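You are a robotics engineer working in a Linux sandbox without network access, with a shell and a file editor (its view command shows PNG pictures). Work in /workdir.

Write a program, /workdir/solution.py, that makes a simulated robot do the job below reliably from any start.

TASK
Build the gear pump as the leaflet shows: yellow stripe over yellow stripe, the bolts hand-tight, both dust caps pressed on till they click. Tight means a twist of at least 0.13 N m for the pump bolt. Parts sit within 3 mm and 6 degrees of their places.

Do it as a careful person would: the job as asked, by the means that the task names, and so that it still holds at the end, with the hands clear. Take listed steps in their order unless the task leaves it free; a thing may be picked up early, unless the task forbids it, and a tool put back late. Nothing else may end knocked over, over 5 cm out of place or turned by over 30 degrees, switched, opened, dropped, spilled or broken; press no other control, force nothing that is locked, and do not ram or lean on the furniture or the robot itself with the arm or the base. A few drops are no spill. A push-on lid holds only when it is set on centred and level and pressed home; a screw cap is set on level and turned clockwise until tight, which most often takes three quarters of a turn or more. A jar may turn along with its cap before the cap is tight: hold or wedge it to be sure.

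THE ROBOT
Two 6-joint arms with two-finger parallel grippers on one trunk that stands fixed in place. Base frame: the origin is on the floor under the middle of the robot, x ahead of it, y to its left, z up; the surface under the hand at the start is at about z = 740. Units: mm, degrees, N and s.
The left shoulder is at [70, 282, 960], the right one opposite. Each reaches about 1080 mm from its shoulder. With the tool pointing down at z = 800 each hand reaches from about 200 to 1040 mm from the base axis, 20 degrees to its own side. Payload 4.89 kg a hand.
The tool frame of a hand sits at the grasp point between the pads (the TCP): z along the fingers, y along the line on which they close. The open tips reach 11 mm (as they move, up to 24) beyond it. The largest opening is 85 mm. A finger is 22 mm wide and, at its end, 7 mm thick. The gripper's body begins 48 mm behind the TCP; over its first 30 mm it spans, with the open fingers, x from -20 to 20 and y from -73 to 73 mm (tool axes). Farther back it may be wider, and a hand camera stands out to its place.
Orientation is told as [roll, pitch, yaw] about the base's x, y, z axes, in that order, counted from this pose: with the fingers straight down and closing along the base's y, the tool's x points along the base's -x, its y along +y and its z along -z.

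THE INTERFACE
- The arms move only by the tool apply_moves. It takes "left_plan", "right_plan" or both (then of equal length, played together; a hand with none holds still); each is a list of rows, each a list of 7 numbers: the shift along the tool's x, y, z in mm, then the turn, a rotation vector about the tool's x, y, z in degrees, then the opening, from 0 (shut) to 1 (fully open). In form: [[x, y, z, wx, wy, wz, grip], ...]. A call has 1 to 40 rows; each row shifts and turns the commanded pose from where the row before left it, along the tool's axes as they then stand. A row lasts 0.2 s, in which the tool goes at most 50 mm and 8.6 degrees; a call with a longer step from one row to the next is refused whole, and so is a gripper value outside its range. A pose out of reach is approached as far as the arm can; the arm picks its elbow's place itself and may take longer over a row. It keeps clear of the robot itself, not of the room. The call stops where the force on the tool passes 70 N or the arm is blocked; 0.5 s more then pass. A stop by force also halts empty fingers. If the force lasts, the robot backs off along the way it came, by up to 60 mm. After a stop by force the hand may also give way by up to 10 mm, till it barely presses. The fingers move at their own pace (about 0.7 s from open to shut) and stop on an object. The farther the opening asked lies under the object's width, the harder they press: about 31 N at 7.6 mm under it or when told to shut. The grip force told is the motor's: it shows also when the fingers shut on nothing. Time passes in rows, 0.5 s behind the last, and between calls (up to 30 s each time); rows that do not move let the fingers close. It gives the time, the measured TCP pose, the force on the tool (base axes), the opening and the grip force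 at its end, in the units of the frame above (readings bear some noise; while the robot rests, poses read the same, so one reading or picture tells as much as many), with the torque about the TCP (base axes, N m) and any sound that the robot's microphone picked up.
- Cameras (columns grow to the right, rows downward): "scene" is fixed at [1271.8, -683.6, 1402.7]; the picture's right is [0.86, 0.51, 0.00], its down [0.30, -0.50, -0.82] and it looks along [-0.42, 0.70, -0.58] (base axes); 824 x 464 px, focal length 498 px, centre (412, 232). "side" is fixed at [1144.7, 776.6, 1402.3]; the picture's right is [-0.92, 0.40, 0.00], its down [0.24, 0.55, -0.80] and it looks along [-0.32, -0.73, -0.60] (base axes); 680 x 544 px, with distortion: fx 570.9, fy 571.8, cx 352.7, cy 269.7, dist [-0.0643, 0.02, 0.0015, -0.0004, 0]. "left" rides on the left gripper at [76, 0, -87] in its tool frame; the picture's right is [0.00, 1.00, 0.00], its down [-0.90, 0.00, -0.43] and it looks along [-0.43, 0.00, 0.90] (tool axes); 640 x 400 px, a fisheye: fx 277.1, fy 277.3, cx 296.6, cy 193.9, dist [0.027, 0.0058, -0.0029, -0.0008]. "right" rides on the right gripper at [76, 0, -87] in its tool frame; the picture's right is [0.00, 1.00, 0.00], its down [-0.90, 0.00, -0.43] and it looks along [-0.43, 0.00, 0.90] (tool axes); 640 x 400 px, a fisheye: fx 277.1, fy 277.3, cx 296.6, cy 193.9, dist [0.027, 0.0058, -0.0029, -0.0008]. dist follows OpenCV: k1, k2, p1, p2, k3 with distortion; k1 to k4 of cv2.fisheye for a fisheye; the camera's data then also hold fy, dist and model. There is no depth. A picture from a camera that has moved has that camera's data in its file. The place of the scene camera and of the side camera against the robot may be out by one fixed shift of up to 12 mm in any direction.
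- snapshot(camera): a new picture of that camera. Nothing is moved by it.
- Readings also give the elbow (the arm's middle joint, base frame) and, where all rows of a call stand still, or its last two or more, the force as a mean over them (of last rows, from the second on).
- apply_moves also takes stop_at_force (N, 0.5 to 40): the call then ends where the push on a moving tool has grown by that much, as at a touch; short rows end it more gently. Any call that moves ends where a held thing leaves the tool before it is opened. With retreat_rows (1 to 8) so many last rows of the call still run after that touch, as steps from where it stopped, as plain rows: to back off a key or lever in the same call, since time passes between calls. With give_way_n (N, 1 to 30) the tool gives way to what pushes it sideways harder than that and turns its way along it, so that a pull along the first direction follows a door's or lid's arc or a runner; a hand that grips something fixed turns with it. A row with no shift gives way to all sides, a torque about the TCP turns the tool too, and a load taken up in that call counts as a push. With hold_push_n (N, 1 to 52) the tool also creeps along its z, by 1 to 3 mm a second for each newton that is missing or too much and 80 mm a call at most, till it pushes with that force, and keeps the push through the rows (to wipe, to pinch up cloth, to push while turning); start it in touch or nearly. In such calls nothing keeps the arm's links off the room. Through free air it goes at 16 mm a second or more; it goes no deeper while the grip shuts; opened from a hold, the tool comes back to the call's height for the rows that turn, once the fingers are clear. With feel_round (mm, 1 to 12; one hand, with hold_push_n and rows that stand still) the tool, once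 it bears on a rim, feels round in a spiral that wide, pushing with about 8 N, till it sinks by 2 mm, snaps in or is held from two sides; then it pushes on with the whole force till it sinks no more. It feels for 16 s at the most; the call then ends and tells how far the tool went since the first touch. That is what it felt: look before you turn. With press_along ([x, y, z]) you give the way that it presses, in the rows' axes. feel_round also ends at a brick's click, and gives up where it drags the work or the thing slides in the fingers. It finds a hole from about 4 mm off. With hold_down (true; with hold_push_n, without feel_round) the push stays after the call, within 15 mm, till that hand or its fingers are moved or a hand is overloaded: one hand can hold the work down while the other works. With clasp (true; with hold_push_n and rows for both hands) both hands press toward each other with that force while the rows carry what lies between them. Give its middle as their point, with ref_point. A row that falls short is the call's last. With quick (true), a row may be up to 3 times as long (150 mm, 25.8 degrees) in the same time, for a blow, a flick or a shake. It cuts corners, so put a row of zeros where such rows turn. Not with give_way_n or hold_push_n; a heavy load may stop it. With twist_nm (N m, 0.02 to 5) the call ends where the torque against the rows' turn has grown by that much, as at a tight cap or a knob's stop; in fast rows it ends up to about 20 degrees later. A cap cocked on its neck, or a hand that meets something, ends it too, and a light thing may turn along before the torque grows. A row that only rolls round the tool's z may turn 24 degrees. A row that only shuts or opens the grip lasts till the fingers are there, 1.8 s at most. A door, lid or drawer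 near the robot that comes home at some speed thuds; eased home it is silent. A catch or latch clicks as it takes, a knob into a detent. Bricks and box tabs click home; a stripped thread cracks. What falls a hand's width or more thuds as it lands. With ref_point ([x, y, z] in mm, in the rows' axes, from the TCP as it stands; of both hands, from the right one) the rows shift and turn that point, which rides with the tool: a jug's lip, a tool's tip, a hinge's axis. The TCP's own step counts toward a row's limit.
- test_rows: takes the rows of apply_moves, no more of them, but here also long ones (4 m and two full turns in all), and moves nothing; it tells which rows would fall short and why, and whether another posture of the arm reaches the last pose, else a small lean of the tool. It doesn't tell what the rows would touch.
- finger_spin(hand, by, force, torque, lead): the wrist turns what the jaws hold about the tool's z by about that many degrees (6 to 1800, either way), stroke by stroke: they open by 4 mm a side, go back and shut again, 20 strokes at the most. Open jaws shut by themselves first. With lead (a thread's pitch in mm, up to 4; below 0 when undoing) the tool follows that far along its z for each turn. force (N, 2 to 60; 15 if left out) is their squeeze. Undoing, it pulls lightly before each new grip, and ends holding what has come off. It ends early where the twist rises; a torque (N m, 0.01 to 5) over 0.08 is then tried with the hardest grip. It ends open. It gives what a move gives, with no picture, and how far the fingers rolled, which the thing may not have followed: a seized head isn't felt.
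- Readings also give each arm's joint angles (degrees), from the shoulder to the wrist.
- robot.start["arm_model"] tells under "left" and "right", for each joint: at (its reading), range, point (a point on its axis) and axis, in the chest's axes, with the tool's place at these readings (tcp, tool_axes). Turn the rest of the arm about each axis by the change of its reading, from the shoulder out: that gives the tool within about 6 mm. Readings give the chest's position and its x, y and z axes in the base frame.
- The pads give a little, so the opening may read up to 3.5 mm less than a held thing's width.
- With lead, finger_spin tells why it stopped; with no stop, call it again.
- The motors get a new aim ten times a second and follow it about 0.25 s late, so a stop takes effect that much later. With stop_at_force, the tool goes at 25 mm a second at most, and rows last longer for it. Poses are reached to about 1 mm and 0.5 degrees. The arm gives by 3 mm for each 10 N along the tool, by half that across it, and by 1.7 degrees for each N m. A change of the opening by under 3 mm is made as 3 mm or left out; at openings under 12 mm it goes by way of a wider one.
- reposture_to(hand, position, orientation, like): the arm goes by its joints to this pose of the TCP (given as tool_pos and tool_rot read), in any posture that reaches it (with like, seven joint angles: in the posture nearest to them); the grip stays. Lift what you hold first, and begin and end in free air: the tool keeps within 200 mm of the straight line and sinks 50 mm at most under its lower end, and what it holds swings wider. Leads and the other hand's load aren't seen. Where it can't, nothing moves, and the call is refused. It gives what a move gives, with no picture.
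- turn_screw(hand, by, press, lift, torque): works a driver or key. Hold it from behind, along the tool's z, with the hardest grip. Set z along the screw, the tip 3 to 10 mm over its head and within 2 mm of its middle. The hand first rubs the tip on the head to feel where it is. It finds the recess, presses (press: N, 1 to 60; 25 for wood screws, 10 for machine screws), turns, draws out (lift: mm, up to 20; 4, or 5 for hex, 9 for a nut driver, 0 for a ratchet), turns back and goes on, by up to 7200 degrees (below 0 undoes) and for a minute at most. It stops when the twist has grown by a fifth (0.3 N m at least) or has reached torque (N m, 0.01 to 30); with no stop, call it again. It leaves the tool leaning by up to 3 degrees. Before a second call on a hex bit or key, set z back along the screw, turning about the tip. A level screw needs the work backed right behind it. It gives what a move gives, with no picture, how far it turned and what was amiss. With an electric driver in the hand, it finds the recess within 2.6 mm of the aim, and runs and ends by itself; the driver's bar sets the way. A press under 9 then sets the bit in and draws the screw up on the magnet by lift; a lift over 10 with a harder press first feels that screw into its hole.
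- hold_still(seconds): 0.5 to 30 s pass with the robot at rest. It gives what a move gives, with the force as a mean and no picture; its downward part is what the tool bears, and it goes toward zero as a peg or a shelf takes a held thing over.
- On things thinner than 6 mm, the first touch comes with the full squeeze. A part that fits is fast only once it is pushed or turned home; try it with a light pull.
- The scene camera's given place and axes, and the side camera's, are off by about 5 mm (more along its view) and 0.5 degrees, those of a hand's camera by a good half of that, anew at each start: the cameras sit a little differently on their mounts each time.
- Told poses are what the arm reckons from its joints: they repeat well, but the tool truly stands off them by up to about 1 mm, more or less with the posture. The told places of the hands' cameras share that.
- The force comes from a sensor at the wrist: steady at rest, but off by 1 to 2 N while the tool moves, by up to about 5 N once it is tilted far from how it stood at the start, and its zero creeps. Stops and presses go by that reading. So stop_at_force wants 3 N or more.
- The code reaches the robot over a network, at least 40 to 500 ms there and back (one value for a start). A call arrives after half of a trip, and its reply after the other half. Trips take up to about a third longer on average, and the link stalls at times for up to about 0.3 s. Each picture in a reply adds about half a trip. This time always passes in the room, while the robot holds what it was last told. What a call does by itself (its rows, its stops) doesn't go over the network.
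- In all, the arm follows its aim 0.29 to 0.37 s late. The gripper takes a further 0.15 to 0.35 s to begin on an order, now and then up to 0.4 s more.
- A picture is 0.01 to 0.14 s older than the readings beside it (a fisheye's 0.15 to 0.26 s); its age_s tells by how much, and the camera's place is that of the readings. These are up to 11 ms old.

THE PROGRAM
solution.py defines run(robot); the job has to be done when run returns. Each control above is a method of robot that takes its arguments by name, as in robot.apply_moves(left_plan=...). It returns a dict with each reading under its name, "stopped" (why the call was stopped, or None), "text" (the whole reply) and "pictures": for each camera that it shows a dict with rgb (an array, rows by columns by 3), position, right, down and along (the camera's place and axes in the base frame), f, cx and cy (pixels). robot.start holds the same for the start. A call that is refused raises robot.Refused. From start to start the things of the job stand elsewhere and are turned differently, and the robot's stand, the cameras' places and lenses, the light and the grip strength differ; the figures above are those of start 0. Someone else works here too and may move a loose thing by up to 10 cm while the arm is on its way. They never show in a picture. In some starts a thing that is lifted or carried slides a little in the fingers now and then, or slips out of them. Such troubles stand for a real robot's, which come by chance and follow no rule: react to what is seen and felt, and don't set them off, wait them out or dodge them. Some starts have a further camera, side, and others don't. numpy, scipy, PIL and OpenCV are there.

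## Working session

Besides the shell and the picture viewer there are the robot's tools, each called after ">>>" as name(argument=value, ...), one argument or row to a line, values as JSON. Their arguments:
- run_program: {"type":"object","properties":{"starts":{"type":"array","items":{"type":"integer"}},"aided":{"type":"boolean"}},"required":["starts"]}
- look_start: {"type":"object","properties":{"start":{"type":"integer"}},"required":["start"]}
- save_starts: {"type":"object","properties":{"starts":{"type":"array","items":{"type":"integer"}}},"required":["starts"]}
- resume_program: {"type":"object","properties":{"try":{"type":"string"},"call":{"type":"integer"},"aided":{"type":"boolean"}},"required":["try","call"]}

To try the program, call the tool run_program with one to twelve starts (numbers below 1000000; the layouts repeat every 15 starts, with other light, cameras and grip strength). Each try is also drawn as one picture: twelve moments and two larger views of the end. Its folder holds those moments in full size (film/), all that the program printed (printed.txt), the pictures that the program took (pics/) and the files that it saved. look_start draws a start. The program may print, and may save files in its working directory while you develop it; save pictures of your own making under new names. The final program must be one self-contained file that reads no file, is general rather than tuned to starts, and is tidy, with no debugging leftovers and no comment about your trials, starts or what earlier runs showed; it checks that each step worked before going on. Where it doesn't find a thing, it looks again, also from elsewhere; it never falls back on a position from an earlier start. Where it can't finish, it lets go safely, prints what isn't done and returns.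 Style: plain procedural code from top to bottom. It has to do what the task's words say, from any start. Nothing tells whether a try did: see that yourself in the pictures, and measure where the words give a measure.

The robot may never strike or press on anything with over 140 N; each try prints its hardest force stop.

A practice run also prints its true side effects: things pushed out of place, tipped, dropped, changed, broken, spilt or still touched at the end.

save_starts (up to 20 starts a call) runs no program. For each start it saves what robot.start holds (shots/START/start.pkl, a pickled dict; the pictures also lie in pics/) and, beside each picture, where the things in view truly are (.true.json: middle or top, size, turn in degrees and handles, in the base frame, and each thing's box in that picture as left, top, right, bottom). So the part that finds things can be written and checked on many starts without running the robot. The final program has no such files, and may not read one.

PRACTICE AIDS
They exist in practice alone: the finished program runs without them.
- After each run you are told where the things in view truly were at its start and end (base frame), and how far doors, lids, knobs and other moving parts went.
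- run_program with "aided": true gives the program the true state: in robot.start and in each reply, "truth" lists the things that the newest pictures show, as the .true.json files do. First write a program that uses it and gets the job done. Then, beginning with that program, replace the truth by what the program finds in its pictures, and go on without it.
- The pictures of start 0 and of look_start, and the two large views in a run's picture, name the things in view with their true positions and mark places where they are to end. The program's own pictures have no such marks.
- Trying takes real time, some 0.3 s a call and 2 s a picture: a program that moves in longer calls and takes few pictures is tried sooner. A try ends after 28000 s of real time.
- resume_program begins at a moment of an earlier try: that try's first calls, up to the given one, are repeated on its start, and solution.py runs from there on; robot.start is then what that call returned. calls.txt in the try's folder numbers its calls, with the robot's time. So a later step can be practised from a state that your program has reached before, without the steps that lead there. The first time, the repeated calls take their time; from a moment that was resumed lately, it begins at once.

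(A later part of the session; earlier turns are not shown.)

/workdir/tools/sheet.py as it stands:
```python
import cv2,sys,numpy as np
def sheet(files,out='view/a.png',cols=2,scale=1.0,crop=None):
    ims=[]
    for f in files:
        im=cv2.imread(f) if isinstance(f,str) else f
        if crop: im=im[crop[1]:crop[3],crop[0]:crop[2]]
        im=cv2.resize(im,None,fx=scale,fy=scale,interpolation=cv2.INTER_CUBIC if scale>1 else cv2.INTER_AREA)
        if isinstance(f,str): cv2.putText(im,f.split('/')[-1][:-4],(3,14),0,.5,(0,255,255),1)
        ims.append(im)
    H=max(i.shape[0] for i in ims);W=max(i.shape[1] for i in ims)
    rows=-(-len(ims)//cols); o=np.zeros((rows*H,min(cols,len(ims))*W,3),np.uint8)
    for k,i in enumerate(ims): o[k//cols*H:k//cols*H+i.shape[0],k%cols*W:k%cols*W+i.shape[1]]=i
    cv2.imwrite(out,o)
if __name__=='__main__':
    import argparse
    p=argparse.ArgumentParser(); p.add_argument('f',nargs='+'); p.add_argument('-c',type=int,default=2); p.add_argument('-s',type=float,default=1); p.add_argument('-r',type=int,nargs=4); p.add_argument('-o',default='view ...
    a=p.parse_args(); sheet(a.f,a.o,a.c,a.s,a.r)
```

```bash
cd /workdir; ls -la . src tools runs data view
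```

```text
.:
total 60
drwxr-xr-x 10 agent agent  4096 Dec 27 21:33 .
drwxr-xr-x 22 root  root   4096 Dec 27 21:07 ..
drwxr-xr-x  2 agent agent  4096 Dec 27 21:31 data
drwxr-xr-x  2 agent agent  4096 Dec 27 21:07 pics
drwxr-xr-x 21 agent agent  4096 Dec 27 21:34 runs
drwxr-xr-x 17 agent agent  4096 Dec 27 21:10 shots
-rw-r--r--  1 agent agent 15140 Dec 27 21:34 solution.py
drwxr-xr-x  2 agent agent  4096 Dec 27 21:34 src
drwxr-xr-x  3 agent agent  4096 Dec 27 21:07 start0
drwxr-xr-x  2 agent agent  4096 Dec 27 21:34 tools
drwxr-xr-x  2 agent agent  4096 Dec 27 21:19 view

data:
total 8
drwxr-xr-x  2 agent agent 4096 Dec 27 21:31 .
drwxr-xr-x 10 agent agent 4096 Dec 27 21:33 ..
lrwxrwxrwx  1 agent agent   18 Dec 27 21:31 survey0 -> ../runs/006_start0
lrwxrwxrwx  1 agent agent   18 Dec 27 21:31 survey1 -> ../runs/005_start1
lrwxrwxrwx  1 agent agent   19 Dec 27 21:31 survey10 -> ../runs/006_start10
lrwxrwxrwx  1 agent agent   19 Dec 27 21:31 survey11 -> ../runs/006_start11
lrwxrwxrwx  1 agent agent   19 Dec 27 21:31 survey12 -> ../runs/006_start12
lrwxrwxrwx  1 agent agent   19 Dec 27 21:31 survey13 -> ../runs/006_start13
lrwxrwxrwx  1 agent agent   19 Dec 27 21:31 survey14 -> ../runs/006_start14
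lrwxrwxrwx  1 agent agent   18 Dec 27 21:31 survey2 -> ../runs/006_start2
lrwxrwxrwx  1 agent agent   18 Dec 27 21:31 survey3 -> ../runs/006_start3
lrwxrwxrwx  1 agent agent   18 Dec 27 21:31 survey4 -> ../runs/006_start4
lrwxrwxrwx  1 agent agent   18 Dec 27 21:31 survey5 -> ../runs/005_start5
lrwxrwxrwx  1 agent agent   18 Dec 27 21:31 survey6 -> ../runs/006_start6
lrwxrwxrwx  1 agent agent   18 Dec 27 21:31 survey7 -> ../runs/006_start7
lrwxrwxrwx  1 agent agent   18 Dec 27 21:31 survey8 -> ../runs/006_start8
lrwxrwxrwx  1 agent agent   18 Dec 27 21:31 survey9 -> ../runs/005_start9

runs:
total 84
drwxr-xr-x 21 agent agent 4096 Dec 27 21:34 .
drwxr-xr-x 10 agent agent 4096 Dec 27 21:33 ..
drwxr-xr-x  4 agent agent 4096 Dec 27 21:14 002_start2
drwxr-xr-x  4 agent agent 4096 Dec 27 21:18 003_start0
drwxr-xr-x  4 agent agent 4096 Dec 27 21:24 004_start13
drwxr-xr-x  4 agent agent 4096 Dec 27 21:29 005_start1
drwxr-xr-x  4 agent agent 4096 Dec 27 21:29 005_start5
drwxr-xr-x  4 agent agent 4096 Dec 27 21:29 005_start9
drwxr-xr-x  4 agent agent 4096 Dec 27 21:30 006_start0
drwxr-xr-x  4 agent agent 4096 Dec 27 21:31 006_start10
drwxr-xr-x  4 agent agent 4096 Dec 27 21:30 006_start11
drwxr-xr-x  4 agent agent 4096 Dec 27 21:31 006_start12
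drwxr-xr-x  4 agent agent 4096 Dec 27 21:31 006_start13
drwxr-xr-x  4 agent agent 4096 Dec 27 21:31 006_start14
drwxr-xr-x  4 agent agent 4096 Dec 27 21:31 006_start2
drwxr-xr-x  4 agent agent 4096 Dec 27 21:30 006_start3
drwxr-xr-x  4 agent agent 4096 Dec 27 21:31 006_start4
drwxr-xr-x  4 agent agent 4096 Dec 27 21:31 006_start6
drwxr-xr-x  4 agent agent 4096 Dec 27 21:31 006_start7
drwxr-xr-x  4 agent agent 4096 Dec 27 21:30 006_start8
drwxr-xr-x  4 agent agent 4096 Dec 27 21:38 007_start13

src:
total 28
drwxr-xr-x  2 agent agent 4096 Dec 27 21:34 .
drwxr-xr-x 10 agent agent 4096 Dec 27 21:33 ..
-rw-r--r--  1 agent agent  325 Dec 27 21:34 00_head.py
-rw-r--r--  1 agent agent 1636 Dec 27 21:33 10_geometry.py
-rw-r--r--  1 agent agent 2821 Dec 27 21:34 20_motion.py
-rw-r--r--  1 agent agent 5796 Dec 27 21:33 30_camera.py

tools:
total 60
drwxr-xr-x  2 agent agent 4096 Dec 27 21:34 .
drwxr-xr-x 10 agent agent 4096 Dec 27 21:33 ..
-rw-r--r--  1 agent agent  176 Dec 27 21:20 cal0.npy
-rw-r--r--  1 agent agent 1416 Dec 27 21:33 dev.py
-rw-r--r--  1 agent agent 2196 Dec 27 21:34 exp_common.py
-rw-r--r--  1 agent agent 3004 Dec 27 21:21 geo.py
-rw-r--r--  1 agent agent 2677 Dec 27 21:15 lib0.py
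-rw-r--r--  1 agent agent 1932 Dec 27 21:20 meas1.py
-rw-r--r--  1 agent agent  862 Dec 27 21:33 meas2.py
-rw-r--r--  1 agent agent 1817 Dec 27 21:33 meas3.py
-rw-r--r--  1 agent agent 1397 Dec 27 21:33 meas4.py
-rw-r--r--  1 agent agent   92 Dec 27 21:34 mkexp.sh
-rw-r--r--  1 agent agent  256 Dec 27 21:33 mount0.npy
-rw-r--r--  1 agent agent 1046 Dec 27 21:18 sheet.py
-rw-r--r--  1 agent agent  841 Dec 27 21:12 summ.py

view:
total 11784
drwxr-xr-x  2 agent agent    4096 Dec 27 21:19 .
drwxr-xr-x 10 agent agent    4096 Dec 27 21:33 ..
-rw-r--r--  1 agent agent 1177311 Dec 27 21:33 a.png
-rw-r--r--  1 agent agent 2200724 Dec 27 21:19 b.png
-rw-r--r--  1 agent agent 2369081 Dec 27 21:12 sc0.png
-rw-r--r--  1 agent agent 1715312 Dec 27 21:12 sc12.png
-rw-r--r--  1 agent agent 2364476 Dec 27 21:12 sc4.png
-rw-r--r--  1 agent agent 2187752 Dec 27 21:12 sc8.png
-rw-r--r--  1 agent agent   27083 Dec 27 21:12 summ.txt
```

```bash
cd /workdir; for f in src/*.py tools/exp_common.py tools/mkexp.sh tools/dev.py; do echo "#### $f"; cat $f; done; echo; echo "#### /tmp/main.py"; cat /tmp/main.py
```

```text
#### src/00_head.py
"""Builds the log splitter gear pump as its leaflet shows. Units: mm, degrees, N."""
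import itertools

import cv2
import numpy as np
from scipy import ndimage
from scipy.spatial.transform import Rotation

HANDS = ("left", "right")
DOWN = np.diag([-1.0, 1.0, -1.0, 1.0])
world = {"mount": {hand: np.eye(4) for hand in HANDS}}
#### src/10_geometry.py


# ---------------------------------------------------------------- poses

def frame(position=(0, 0, 0), turn=(0, 0, 0)):
    """A 4 x 4 pose from a position and a rotation vector in degrees."""
    pose = np.eye(4)
    pose[:3, :3] = cv2.Rodrigues(np.radians(np.array(turn, float)))[0]
    pose[:3, 3] = position
    return pose


def flat(x, y, z, yaw=0.0):
    return frame((x, y, z), (0, 0, yaw))


def inverse(pose):
    return np.linalg.inv(pose)


def carry(pose, points):
    return np.asarray(points, float) @ pose[:3, :3].T + pose[:3, 3]


def shifted(pose, shift):
    moved = pose.copy()
    moved[:3, 3] += shift
    return moved


def raised(pose, height):
    return shifted(pose, (0, 0, height))


def turn_of(pose):
    return np.degrees(Rotation.from_matrix(pose[:3, :3]).as_rotvec())


def yaw_of(pose):
    return np.degrees(np.arctan2(pose[1, 0], pose[0, 0]))


def wrapped(angle, period=360.0):
    return (angle + period / 2) % period - period / 2


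def length(vector):
    return np.linalg.norm(vector, axis=-1)


def unit(vector):
    return vector / (length(vector)[..., None] + 1e-12)


def gap(a, b):
    """Distance and angle between two poses."""
    return length(a[:3, 3] - b[:3, 3]), length(turn_of(inverse(a) @ b))


def between(a, b, step, angle):
    """Poses along the straight way from a to b, without a and with b."""
    distance, turned = gap(a, b)
    count = int(max(1, np.ceil(distance / step), np.ceil(turned / angle)))
    turn = turn_of(inverse(a) @ b)
    shares = np.arange(1, count + 1) / count
    return [shifted(a @ frame(turn=turn * s), (b[:3, 3] - a[:3, 3]) * s) for s in shares]
#### src/20_motion.py


# ---------------------------------------------------------------- talking to the robot

def note(reply):
    world["reply"] = reply
    return reply


def tool_pose(hand):
    reply = world["reply"]
    pose = frame(reply[hand + "_tool_pos"])
    pose[:3, :3] = Rotation.from_euler("xyz", reply[hand + "_tool_rot"], degrees=True).as_matrix()
    return pose @ DOWN


def opening(hand):
    return world["reply"][hand + "_width"]


def force(hand):
    return np.array(world["reply"][hand + "_wrist_force"], float)


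def tip_reach(width):
    """How far the fingertips stand beyond the TCP at this opening."""
    return float(np.interp(width, (0, 10, 21, 34, 47, 59, 72, 85), (24, 24.4, 24.1, 23.1, 21.6, 19.4, 15.9, 10.7)))


def rows_through(hand, poses):
    rows, last = [], world["aim"][hand]
    for pose in poses:
        step = inverse(last) @ pose
        rows.append([*map(float, step[:3, 3]), *map(float, turn_of(step)), min(1.0, world["grip"][hand] / 85)])
        last = pose
    return rows


def play(hand, poses, **options):
    """Runs the commanded pose through these poses. Gives False where the robot stopped early."""
    for first in range(0, len(poses), 40):
        chunk = [world["aim"][hand]] + poses[first:first + 40]
        reply = note(world["robot"].apply_moves(**{hand + "_plan": rows_through(hand, chunk[1:])}, **options))
        world["aim"][hand] = chunk[-1]
        if reply["stopped"] or "hold_push_n" in options:
            reached = tool_pose(hand)
            nearest = min(chunk, key=lambda pose: sum(gap(pose, reached)))
            shift, way = reached[:3, 3] - nearest[:3, 3], unit(chunk[-1][:3, 3] - chunk[0][:3, 3])
            along = way * (shift @ way)
            straight = "stop_at_force" in options and length(shift - along) < 1.5
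            world["aim"][hand] = shifted(nearest, along if straight else shift)
        if reply["stopped"]:
            return False
    return True


def glide(hand, pose, step=40.0, **options):
    return play(hand, between(world["aim"][hand], pose, step, 8), **options)


def settle(hand, pose, within=0.3):
    """Corrects small errors until the measured pose is the wanted one."""
    for _ in range(6):
        reached = tool_pose(hand)
        error, turn = pose[:3, 3] - reached[:3, 3], turn_of(inverse(reached) @ pose)
        if length(error[:2]) < within and abs(error[2]) < 1 and length(turn) < 0.8:
            break
        glide(hand, shifted(world["aim"][hand] @ frame(turn=turn * (0.7 if length(turn) > 0.6 else 0)), 0.6 * error))
    world["aim"][hand] = pose


def set_grip(hand, width):
    world["grip"][hand] = width
    play(hand, [world["aim"][hand]])


def look(hand):
    picture = world["robot"].snapshot(camera=hand)["pictures"][hand]
    return make_view(hand, picture, tool_pose(hand), opening(hand))
#### src/30_camera.py


# ---------------------------------------------------------------- pictures

def make_view(hand, picture, tool, width):
    """A picture of a hand's camera, with its colours taken relative to the bench mat."""
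    told = np.eye(4)
    told[:3] = np.array([picture[key] for key in ("right", "down", "along", "position")], float).T
    rgb = cv2.GaussianBlur(picture["rgb"].astype(np.float32), (0, 0), 0.6)
    view = {"hand": hand, "told": told, "tool": tool, "dist": picture["dist"],
            "focal": np.array([picture["f"], picture["fy"]]), "centre": np.array([picture["cx"], picture["cy"]])}
    rows, columns = np.indices(rgb.shape[:2])
    free = (np.hypot(columns - picture["cx"], rows - picture["cy"]) < 1.1 * picture["f"]).astype(np.uint8)
    view["free"] = free
    logs = np.log(rgb + 6)
    tint = np.dstack([logs[..., 0] - logs[..., 1], logs[..., 2] - logs[..., 1]])
    green = (free > 0) & (tint[..., 0] < -0.08) & (tint[..., 1] > tint[..., 0] - 0.15) & (tint[..., 1] < 0.12)
    mat = np.median(rgb[green] if green.sum() > 500 else rgb[free > 0], axis=0)
    view["rgb"] = rgb / mat
    return view


def camera_pose(view):
    return view["told"] @ view.get("mount", world["mount"][view["hand"]])


def project(view, points):
    pose = camera_pose(view)
    local = (points - pose[:3, 3]) @ pose[:3, :3]
    radius = np.hypot(local[..., 0], local[..., 1]) + 1e-9
    angle = np.arctan2(radius, local[..., 2])
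    a2, k = np.minimum(angle, 1.5) ** 2, view["dist"]
    bent = angle * (1 + a2 * (k[0] + a2 * (k[1] + a2 * (k[2] + a2 * k[3]))))
    return view["centre"] + view["focal"] * local[..., :2] * (bent / radius)[..., None]


def sample(image, pixels):
    """The picture's values at any array of pixel places."""
    places = pixels.astype(np.float32).reshape(-1, pixels.shape[-2], 2)
    values = cv2.remap(image, places[..., 0], places[..., 1], cv2.INTER_LINEAR)
    return values.reshape(pixels.shape[:-1] + image.shape[2:])


# ---------------------------------------------------------------- fitting outlines

def circle(x, y, z, radius, colour, hole=False, arc=(0, 360), count=None):
    """Outline rows: a point, its tangent, the way outward, and the colour weights that fall there."""
    count = count or int(np.clip(3 * radius, 16, 40) * (arc[1] - arc[0]) / 360)
    angle = np.radians(arc[0] + (arc[1] - arc[0]) * (np.arange(count) + 0.5) / count)
    out = np.stack([np.cos(angle), np.sin(angle), 0 * angle], 1)
    return np.hstack([(x, y, z) + radius * out, np.cross((0, 0, 1), out), -out if hole else out,
                      np.tile(colour, (count, 1))])


def line(a, b, outward, colour, count):
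    a, b = np.array(a, float), np.array(b, float)
    points = a + (b - a) * ((np.arange(count) + 0.5) / count)[:, None]
    return np.hstack([points, np.tile(np.r_[unit(b - a), outward, colour], (count, 1))])


def find_edges(view, pose, outline, span):
    """For each outline point the nearest strong edge across it: place, normal and weight."""
    points = carry(pose, outline[:, :3])
    pixels = project(view, points)
    along = unit(project(view, points + 0.1 * outline[:, 3:6] @ pose[:3, :3].T) - pixels)
    outward = project(view, points + 0.1 * outline[:, 6:9] @ pose[:3, :3].T) - pixels
    normal = along[:, ::-1] * (1, -1)
    normal *= np.where((normal * outward).sum(1) < 0, -1, 1)[:, None]
    offsets = np.arange(-span - 1, span + 1.01, 0.5)
    probes = pixels[:, None] + offsets[None, :, None] * normal[:, None]
    slope = sample(view["rgb"], probes - 0.6 * normal[:, None]) - sample(view["rgb"], probes + 0.6 * normal[:, None])
    colour = outline[:, None, 9:]
    fall = np.where(colour.any(2), (slope * colour).sum(2), length(slope) + 3 * slope.std(2))
    peak = (fall[:, 1:-1] >= fall[:, :-2]) & (fall[:, 1:-1] >= fall[:, 2:])
    best = 1 + np.argmax(peak * fall[:, 1:-1] * np.exp(-0.5 * (offsets[1:-1] / span) ** 2), 1)
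    each = np.arange(len(best))
    before, top, after = fall[each, best - 1], fall[each, best], fall[each, best + 1]
    offset = offsets[best] + 0.25 * np.clip((before - after) / np.minimum(before - 2 * top + after, -1e-6), -1, 1)
    seen = sample(view["free"], probes).min(1) > 0
    weight = seen * peak[each, best - 1] * np.clip((top - 0.02) / 0.08, 0, 1)
    return pixels + offset[:, None] * normal, normal, weight, seen


def fit_edges(scene, outline_of, sigma, spans):
    """Fits the numbers that scene(numbers) turns into pairs of a view and a pose.

    Gives the numbers and the share of the visible outline that lies on an edge."""
    sigma = np.array(sigma, float)
    x = np.zeros(len(sigma))
    for span in spans:
        pairs = scene(x * sigma)
        outlines = [outline_of(carry(inverse(pose), camera_pose(view)[:3, 3])) for view, pose in pairs]
        edges = [find_edges(view, pose, outline, span) for (view, pose), outline in zip(pairs, outlines)]
        weight, seen = (np.concatenate([e[i] for e in edges]) for i in (2, 3))

        def misses(numbers):
            return np.concatenate([((project(view, carry(pose, outline[:, :3])) - e[0]) * e[1]).sum(1)
                                   for (view, pose), outline, e in zip(scene(numbers * sigma), outlines, edges)])

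        miss = misses(x)
        slopes = np.stack([(misses(x + 0.01 * step) - miss) / 0.01 for step in np.eye(len(x))], 1)
        change = np.zeros(len(x))
        for _ in range(8):
            trust = weight / (1 + ((miss + slopes @ change) / (0.3 * span)) ** 2)
            change = -np.linalg.solve(slopes.T @ (trust[:, None] * slopes) + 2 * np.eye(len(x)),
                                      slopes.T @ (trust * miss) + 2 * x)
        x = x + change
    on_edge = (weight > 0.3) & (abs(miss + slopes @ change) < 1.0)
    return x * sigma, on_edge.sum() / max(seen.sum(), 0.5 * len(seen))
#### tools/exp_common.py
import pickle, os
np.set_printoptions(precision=2,suppress=True,linewidth=150)
LUM=(1/3,1/3,1/3); ANY=(0,0,0); RED=(1,0,0)
def holes(z,bore=10.3,d=4.2,b=5.5,c=LUM):
    return np.vstack([circle(s*15.25,0,z,bore,c,True) for s in(-1,1) if bore]+[circle(s*46,0,z,d,c,True) for s in(-1,1) if d]+[circle(s*42,t*19,z,b,c,True) for s in(-1,1) for t in(-1,1)])
def begin(robot):
    world['robot']=robot; note(robot.start); world['aim']={h:tool_pose(h) for h in HANDS}; world['grip']={h:85. for h in HANDS}
def show(h,tag=''):
    r=world['reply']; print(tag,'t',r['t'],r[h+'_tool_pos'],r[h+'_tool_rot'],'F',r[h+'_wrist_force'],'w',r[h+'_width'],r[h+'_gripper_force'],(r['stopped'] or '')[:60],{k:v for k,v in r.items() if 'sound' in k or 'reach' in k} or '')
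def extra():
    print('   |',' | '.join(l for l in world['reply']['text'].split('\n') if not l.startswith(('left_','right_','chest','t:','left joints','right joints'))))
def T(x,y,z,yaw=0,tilt=0): return flat(x,y,z,yaw)@frame(turn=(0,-tilt,0))@DOWN
def over(h,pose,z=900):
    a=world['aim'][h]; p=[]
    for q in (raised(a,max(0,z-a[2,3])),raised(pose,max(0,z-pose[2,3])),pose):
        if sum(gap(a,q))>.01: p+=between(a,q,40,8); a=q
    return play(h,p)
def calibrate(h,x,y,yaw,poses):
    vs=[]
    for p in poses: over(h,p); vs.append(look(h))
    def scene(k): return [(dict(v,mount=frame(k[:3],k[3:6])),flat(x+k[6],y+k[7],802+k[8],yaw+k[9])) for v in vs]
    k,q=fit_edges(scene,lambda e:holes(0),[3,3,5,.4,.4,.4,5,5,5,2],(8,6,4,3,2,1.5,1.5)); print('cal',h,k,q)
    world['mount'][h]=frame(k[:3],k[3:6]); world['pump']=flat(x+k[6],y+k[7],740+k[8],yaw+k[9])
def fitpart(v,pose,outline,sig=(3,3,.01,3),spans=(6,4,3,2,1.5)):
    k,q=fit_edges(lambda k:[(v,pose@flat(*k))],outline if callable(outline) else lambda e:outline,sig,spans)
    p=pose@flat(*k); print('   fit',p[:3,3],round(yaw_of(p),2),round(q,2)); return p
def touch(h,depth,f=6,step=1.5): return glide(h,raised(world['aim'][h],-depth),step,stop_at_force=f)
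def save(name): pickle.dump({k:v for k,v in world.items() if k not in('robot','reply')},open(name,'wb'))
def restore(robot,path):
    world.update(pickle.load(open(path,'rb'))); world['robot']=robot; note(robot.start)
#### tools/mkexp.sh
cat /workdir/src/[0-3]*.py /workdir/tools/exp_common.py /tmp/main.py > /workdir/solution.py
#### tools/dev.py
"""offline access to the program's parts"""
import glob, json, os, sys, pickle, time
import numpy as np, cv2
from scipy.spatial.transform import Rotation
from scipy import ndimage
np.set_printoptions(precision=2,suppress=True,linewidth=150)
sys.path.insert(0,'/workdir/tools')
from sheet import sheet
world={'mount':{'left':np.eye(4),'right':np.eye(4)}}
for f in sorted(glob.glob('/workdir/src/[0-9]*.py')): exec(compile(open(f).read(),f,'exec'))
NOM=np.eye(4); NOM[:3]=np.array([[0,1,0],[-.9030,0,-.4297],[-.4297,0,.9030],[76.2,0,-86.9]]).T
def loadview(path,width=85):
    c=json.load(open(path.replace('.png','.json'))); c['rgb']=cv2.imread(path)[:,:,::-1].copy()
    T=np.eye(4); T[:3]=np.array([c[k] for k in ('right','down','along','position')]).T
    v=make_view('left' if 'left' in path else 'right',c,T@np.linalg.inv(NOM),width); v['raw']=c['rgb']; v['path']=path
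    return v
def overlay(view,items,scale=5,size=None):
    uv=np.vstack([project(view,carry(p,o[:,:3])) for p,o in items]); c=(uv.min(0)+uv.max(0))/2
    h=size or int((uv.max(0)-uv.min(0)).max()/2+8); scale=scale if size else 200/h
    M=np.array([[scale,0,-(c[0]-h)*scale],[0,scale,-(c[1]-h)*scale]])
    im=cv2.warpAffine(np.ascontiguousarray(view['raw'][:,:,::-1]),M,(int(2*h*scale),int(2*h*scale)),flags=cv2.INTER_CUBIC)
    for q in uv@M[:,:2].T+M[:,2]: cv2.circle(im,(int(round(q[0])),int(round(q[1]))),1,(255,0,255),-1)
    return im

#### /tmp/main.py
def capture(h,at,depth,offs,f=8):
    for dx,dy in offs:
        p=shifted(at,(dx,dy,0)); glide(h,p); settle(h,p); e=tool_pose(h)[:3,3]-at[:3,3]
        touch(h,depth,f); r=tool_pose(h)[:3,3]-at[:3,3]; print('   off',e[:2],'->',r,force(h),opening(h),world['reply']['t'])
def run(robot):
    begin(robot); h='left'; print(os.getcwd(),os.path.exists('/workdir/NOTES.md'))
    calibrate(h,840,100,-90,[T(840,100,900,0),T(840,100,890,80),T(840,100,890,0,25),T(820,100,890,0,-20),T(840,100,890,-90),T(840,100,890,-175),T(840,100,950,-90)])
    P=world['pump']
    over(h,T(840,68,840,0)); set_grip(h,0); touch(h,20,4); show(h,'base touch'); 
    ring=np.vstack([circle(0,0,20,10,RED),circle(0,0,20,6.2,RED,True)])
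    for (x,y),s in (((774,321),-1),((810,244),1)):
        world['grip'][h]=36; over(h,T(x,y,800,90)); b=fitpart(look(h),flat(x,y,740),ring)
        g=T(b[0,3],b[1,3],760-6.5+24.1,90); glide(h,g,10); settle(h,g); b=fitpart(look(h),b,ring)
        set_grip(h,0); show(h,'grip'); b=fitpart(look(h),b,ring); held=inverse(tool_pose(h))@b; print(held[:3,3])
        tgt=flat(*carry(P,(s*15.25,0,0))[:2],802+2,yaw_of(b))@inverse(held)
        over(h,tgt); show(h,'over'); v=look(h); fitpart(v,tool_pose(h)@held,ring,(3,3,3,.01)); fitpart(v,raised(P,62),holes(0,0))
        capture(h,tgt,8,[(2,0),(1.3,0),(.8,0),(0,1.3),(0,.8),(.4,0),(0,0)] if s<0 else [(0,0)])
        touch(h,10,15); show(h,'down'); extra(); set_grip(h,34); glide(h,raised(world['aim'][h],30)); look(h)
    pin=circle(0,0,50,3.5,ANY)
    for (x,y),s in (((950,281),-1),((950,241),1)):
        world['grip'][h]=26; over(h,T(x,y,860,90),880); b=fitpart(look(h),flat(x,y,774),pin,spans=(3,2,1.5))
        g=T(x,y,824-17+24.3,90); glide(h,g,10); settle(h,g); show(h,'at'); b=fitpart(look(h),b,pin,spans=(3,2,1.5))
        set_grip(h,0); show(h,'grip'); b=fitpart(look(h),b,pin,spans=(3,2,1.5)); held=inverse(tool_pose(h))@b; print(held[:3,3])
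        glide(h,raised(g,40),8); show(h,'lifted')
        tgt=flat(*carry(P,(s*46,0,0))[:2],802+2,yaw_of(b))@inverse(held)
        over(h,tgt,880); show(h,'over'); v=look(h); fitpart(v,tool_pose(h)@held,pin,(3,3,.01,.01),(3,2,1.5))
        capture(h,tgt,8,[(2,0),(1.3,0),(.8,0),(0,1.3),(0,.8),(.4,0),(0,0)] if s<0 else [(0,0)])
        touch(h,20,15); show(h,'down'); extra(); set_grip(h,26); glide(h,raised(world['aim'][h],30)); look(h)
    save('w.pkl')
```

```bash
cd /workdir; cat tools/lib0.py tools/geo.py tools/sheet.py; ls runs/007_start13 runs/007_start13/pics | head -100; tail -5 runs/007_start13/calls.txt; grep -A16 "start 13\|^13" view/summ.txt | head -40
```

```text
import numpy as np, cv2, pickle, time
from scipy.spatial.transform import Rotation as Rot
R0=np.diag([-1.,1.,-1.])
S={}
def rpy(r,p,y): return Rot.from_euler('xyz',[r,p,y],degrees=True).as_matrix()@R0
def pose(h): return np.array(S['r'][h+'_tool_pos'],float), rpy(*S['r'][h+'_tool_rot'])
def keep(r):
    if 'left_tool_pos' in r: S['r']=r
    return r
def rows_to(p0,Ra,p1,Rb,g,step=40,turn=8):
    rv=Rot.from_matrix(Ra.T@Rb).as_rotvec(); d=p1-p0
    n=int(max(1,np.ceil(np.linalg.norm(d)/step),np.ceil(np.degrees(np.linalg.norm(rv))/turn)))
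    out=[]
    for i in range(n):
        Ri=Ra@Rot.from_rotvec(rv*i/n).as_matrix()
        out.append([*map(float,Ri.T@d/n),*map(float,np.degrees(rv)/n),float(g)])
    return out
def go(h,p,R=None,g=None,step=40,turn=8,**kw):
    p0,Ra=pose(h); R=Ra if R is None else R
    if g is None: g=S[h+'g']
    S[h+'g']=g
    rows=rows_to(p0,Ra,np.array(p,float),R,g,step,turn)
    for i in range(0,len(rows),40):
        r=keep(S['robot'].apply_moves(**{h+'_plan':rows[i:i+40]},**kw))
        if r['stopped']: print('stopped',r['stopped']); break
    return r
def begin(robot):
    S['robot']=robot; S['r']=robot.start
    for h in('left','right'): S[h+'g']=1.0
def show(h,tag=''):
    r=S['r']; print(tag,'t',r['t'],h,r[h+'_tool_pos'],r[h+'_tool_rot'],'F',r[h+'_wrist_force'],'M',r[h+'_moment'],'w',r[h+'_width'],r[h+'_gripper_force'],r['stopped'])
CAM=np.array([76.,0,-87.]); 
def cam_pose(target,along,dist,right=None):
    a=np.array(along,float); a/=np.linalg.norm(a)
    r=np.array([0,1.,0]) if right is None else np.array(right,float); r=r-a*(r@a); r/=np.linalg.norm(r)
    d=np.cross(a,r)
    Ct=np.array([[0,1,0],[-.9030,0,-.4297],[-.4297,0,.9030]]).T
    R=np.array([r,d,a]).T@Ct.T
    return np.array(target)-a*dist-R@CAM, R
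SIDE={'left':1,'right':-1}
LIM=np.array([[-170,170],[-95,112],[2,164],[-66,273],[-170,170],[-175,175]],float)
def ik(h,p,R):
    s=SIDE[h]; B=np.array([60,420.*s,960]); z=R[:,2]; c=np.array(p)-242*z-B
    r=np.hypot(c[0],c[1])
    if r<140: return None
    psi=np.arctan2(c[1],c[0])+s*np.arcsin(134/r)
    e=np.array([np.cos(psi),np.sin(psi),0]); n=np.array([-e[1],e[0],0]); u=np.cross(z,n); u/=np.linalg.norm(u)
    v=np.cross(n,u)
    q6=90+s*np.degrees(np.arctan2(np.cross(v,z)@u,v@z))
    w=c-100*u; a,b=w@e,w[2]; d=np.hypot(a,b)
    cq=(d*d-425**2-392**2)/(2*425*392)
    q4=np.degrees(np.arccos(np.clip(cq,-1,1)))
    q2=np.degrees(np.arctan2(a,b)-np.arctan2(392*np.sin(np.radians(q4)),425+392*np.cos(np.radians(q4))))
    phi=np.degrees(np.arctan2(-u[2],u@e))
    x=R[:,0]; q7=s*np.degrees(np.arctan2(np.cross(-u,x)@-z,-u@x))
    return np.array([-s*np.degrees(psi),q2,q4,q2+q4-phi,q6,q7]), 817-d
import numpy as np, cv2, json, pickle
from scipy.spatial.transform import Rotation as Rot
def load(path):
    c=json.load(open(path.replace('.png','.json')))
    c={k:(np.array(v,float) if isinstance(v,list) else v) for k,v in c.items()}
    c['rgb']=cv2.imread(path)[:,:,::-1].copy()
    return c
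def axes(c): return np.array([c['right'],c['down'],c['along']])
def project(c,P):
    P=np.asarray(P,float); q=(P-c['position'])@axes(c).T
    f,fy=c['f'],c.get('fy',c['f']); m=c.get('model')
    if m=='fisheye':
        r=np.hypot(q[...,0],q[...,1])+1e-12; th=np.arctan2(r,q[...,2]); k=c['dist']; t2=th*th
        d=th*(1+t2*(k[0]+t2*(k[1]+t2*(k[2]+t2*k[3]))))/r
        x,y=q[...,0]*d,q[...,1]*d
    else:
        x,y=q[...,0]/q[...,2],q[...,1]/q[...,2]
        if m=='radial':
            k1,k2,p1,p2,k3=c['dist']; r2=x*x+y*y; s=1+r2*(k1+r2*(k2+r2*k3))
            x,y=x*s+2*p1*x*y+p2*(r2+2*x*x), y*s+p1*(r2+2*y*y)+2*p2*x*y
    return np.stack([c['cx']+f*x,c['cy']+fy*y],-1)
def ray(c,uv):
    uv=np.asarray(uv,float); x=(uv[...,0]-c['cx'])/c['f']; y=(uv[...,1]-c['cy'])/c.get('fy',c['f']); m=c.get('model')
    if m=='fisheye':
        d=np.hypot(x,y)+1e-12; th=d.copy(); k=c['dist']
        for _ in range(12):
            t2=th*th; th=d/(1+t2*(k[0]+t2*(k[1]+t2*(k[2]+t2*k[3]))))
        q=np.stack([x/d*np.sin(th),y/d*np.sin(th),np.cos(th)],-1)
    else:
        if m=='radial':
            k1,k2,p1,p2,k3=c['dist']; x0,y0=x,y
            for _ in range(12):
                r2=x*x+y*y; s=1+r2*(k1+r2*(k2+r2*k3))
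                x,y=(x0-2*p1*x*y-p2*(r2+2*x*x))/s,(y0-p1*(r2+2*y*y)-2*p2*x*y)/s
        q=np.stack([x,y,np.ones_like(x)],-1); q/=np.linalg.norm(q,axis=-1,keepdims=True)
    return q@axes(c)
def onplane(c,uv,z):
    d=ray(c,uv); return c['position']+d*((z-c['position'][2])/d[...,2])[...,None]
def tri(obs):
    A=np.zeros((3,3));b=np.zeros(3)
    for c,uv in obs:
        d=ray(c,uv); M=np.eye(3)-np.outer(d,d); A+=M; b+=M@c['position']
    return np.linalg.solve(A,b)
def ortho(c,x0,x1,y0,y1,z,res):
    xs=np.arange(x0,x1,res); ys=np.arange(y0,y1,res)
    X,Y=np.meshgrid(xs,ys,indexing='ij'); uv=project(c,np.stack([X,Y,np.full_like(X,z)],-1)).astype(np.float32)
    return cv2.remap(c['rgb'],uv[...,0],uv[...,1],cv2.INTER_CUBIC)
def corr(c,x):
    A=axes(c); c=dict(c); c['position']=c['position']+x[:3]@A
    A2=Rot.from_rotvec(np.radians(x[3:6])).as_matrix().T@A
    c['right'],c['down'],c['along']=A2; return c
def oview(c,cx,cy,z,yaw=0,hx=40,hy=65,res=.25,grid=10):
    a,b=np.meshgrid(np.arange(-hx,hx,res),np.arange(-hy,hy,res),indexing='ij'); t=np.radians(yaw)
    uv=project(c,np.stack([cx+a*np.cos(t)-b*np.sin(t),cy+a*np.sin(t)+b*np.cos(t),z+0*a],-1)).astype(np.float32)
    im=cv2.remap(c['rgb'],uv[...,0],uv[...,1],cv2.INTER_CUBIC)[:,:,::-1].copy()
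    if grid:
        for i in range(-200,201,grid):
            for j in range(-200,201,grid):
                cv2.circle(im,(int(round((j+hy)/res)),int(round((i+hx)/res))),2 if i==j==0 else 1,(255,0,255),-1)
    return im
import cv2,sys,numpy as np
def sheet(files,out='view/a.png',cols=2,scale=1.0,crop=None):
    ims=[]
    for f in files:
        im=cv2.imread(f) if isinstance(f,str) else f
        if crop: im=im[crop[1]:crop[3],crop[0]:crop[2]]
        im=cv2.resize(im,None,fx=scale,fy=scale,interpolation=cv2.INTER_CUBIC if scale>1 else cv2.INTER_AREA)
        if isinstance(f,str): cv2.putText(im,f.split('/')[-1][:-4],(3,14),0,.5,(0,255,255),1)
        ims.append(im)
    H=max(i.shape[0] for i in ims);W=max(i.shape[1] for i in ims)
    rows=-(-len(ims)//cols); o=np.zeros((rows*H,min(cols,len(ims))*W,3),np.uint8)
    for k,i in enumerate(ims): o[k//cols*H:k//cols*H+i.shape[0],k%cols*W:k%cols*W+i.shape[1]]=i
    cv2.imwrite(out,o)
if __name__=='__main__':
    import argparse
    p=argparse.ArgumentParser(); p.add_argument('f',nargs='+'); p.add_argument('-c',type=int,default=2); p.add_argument('-s',type=float,default=1); p.add_argument('-r',type=int,nargs=4); p.add_argument('-o',default='view/a.png')
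    a=p.parse_args(); sheet(a.f,a.o,a.c,a.s,a.r)
runs/007_start13:
calls.txt
film
film.png
pics
printed.txt
solution.py
w.pkl

runs/007_start13/pics:
000_left.json
000_left.png
000_right.json
000_right.png
000_scene.json
000_scene.png
000_side.json
000_side.png
002_left.json
002_left.png
005_left.json
005_left.png
007_left.json
007_left.png
010_left.json
010_left.png
012_left.json
012_left.png
015_left.json
015_left.png
017_left.json
017_left.png
024_left.json
024_left.png
034_left.json
034_left.png
036_left.json
036_left.png
039_left.json
039_left.png
090_left.json
090_left.png
092_left.json
092_left.png
098_left.json
098_left.png
100_left.json
100_left.png
103_left.json
103_left.png
110_left.json
110_left.png
112_left.json
112_left.png
114_left.json
114_left.png
117_left.json
117_left.png
120_left.json
120_left.png
170_left.json
170_left.png
173_left.json
173_left.png
178_left.json
178_left.png
180_left.json
180_left.png
184_left.json
184_left.png
193_left.json
193_left.png
159 212.0 s apply_moves
160 215.2 s apply_moves
161 216.9 s apply_moves
162 217.9 s apply_moves
163 218.1 s snapshot
```

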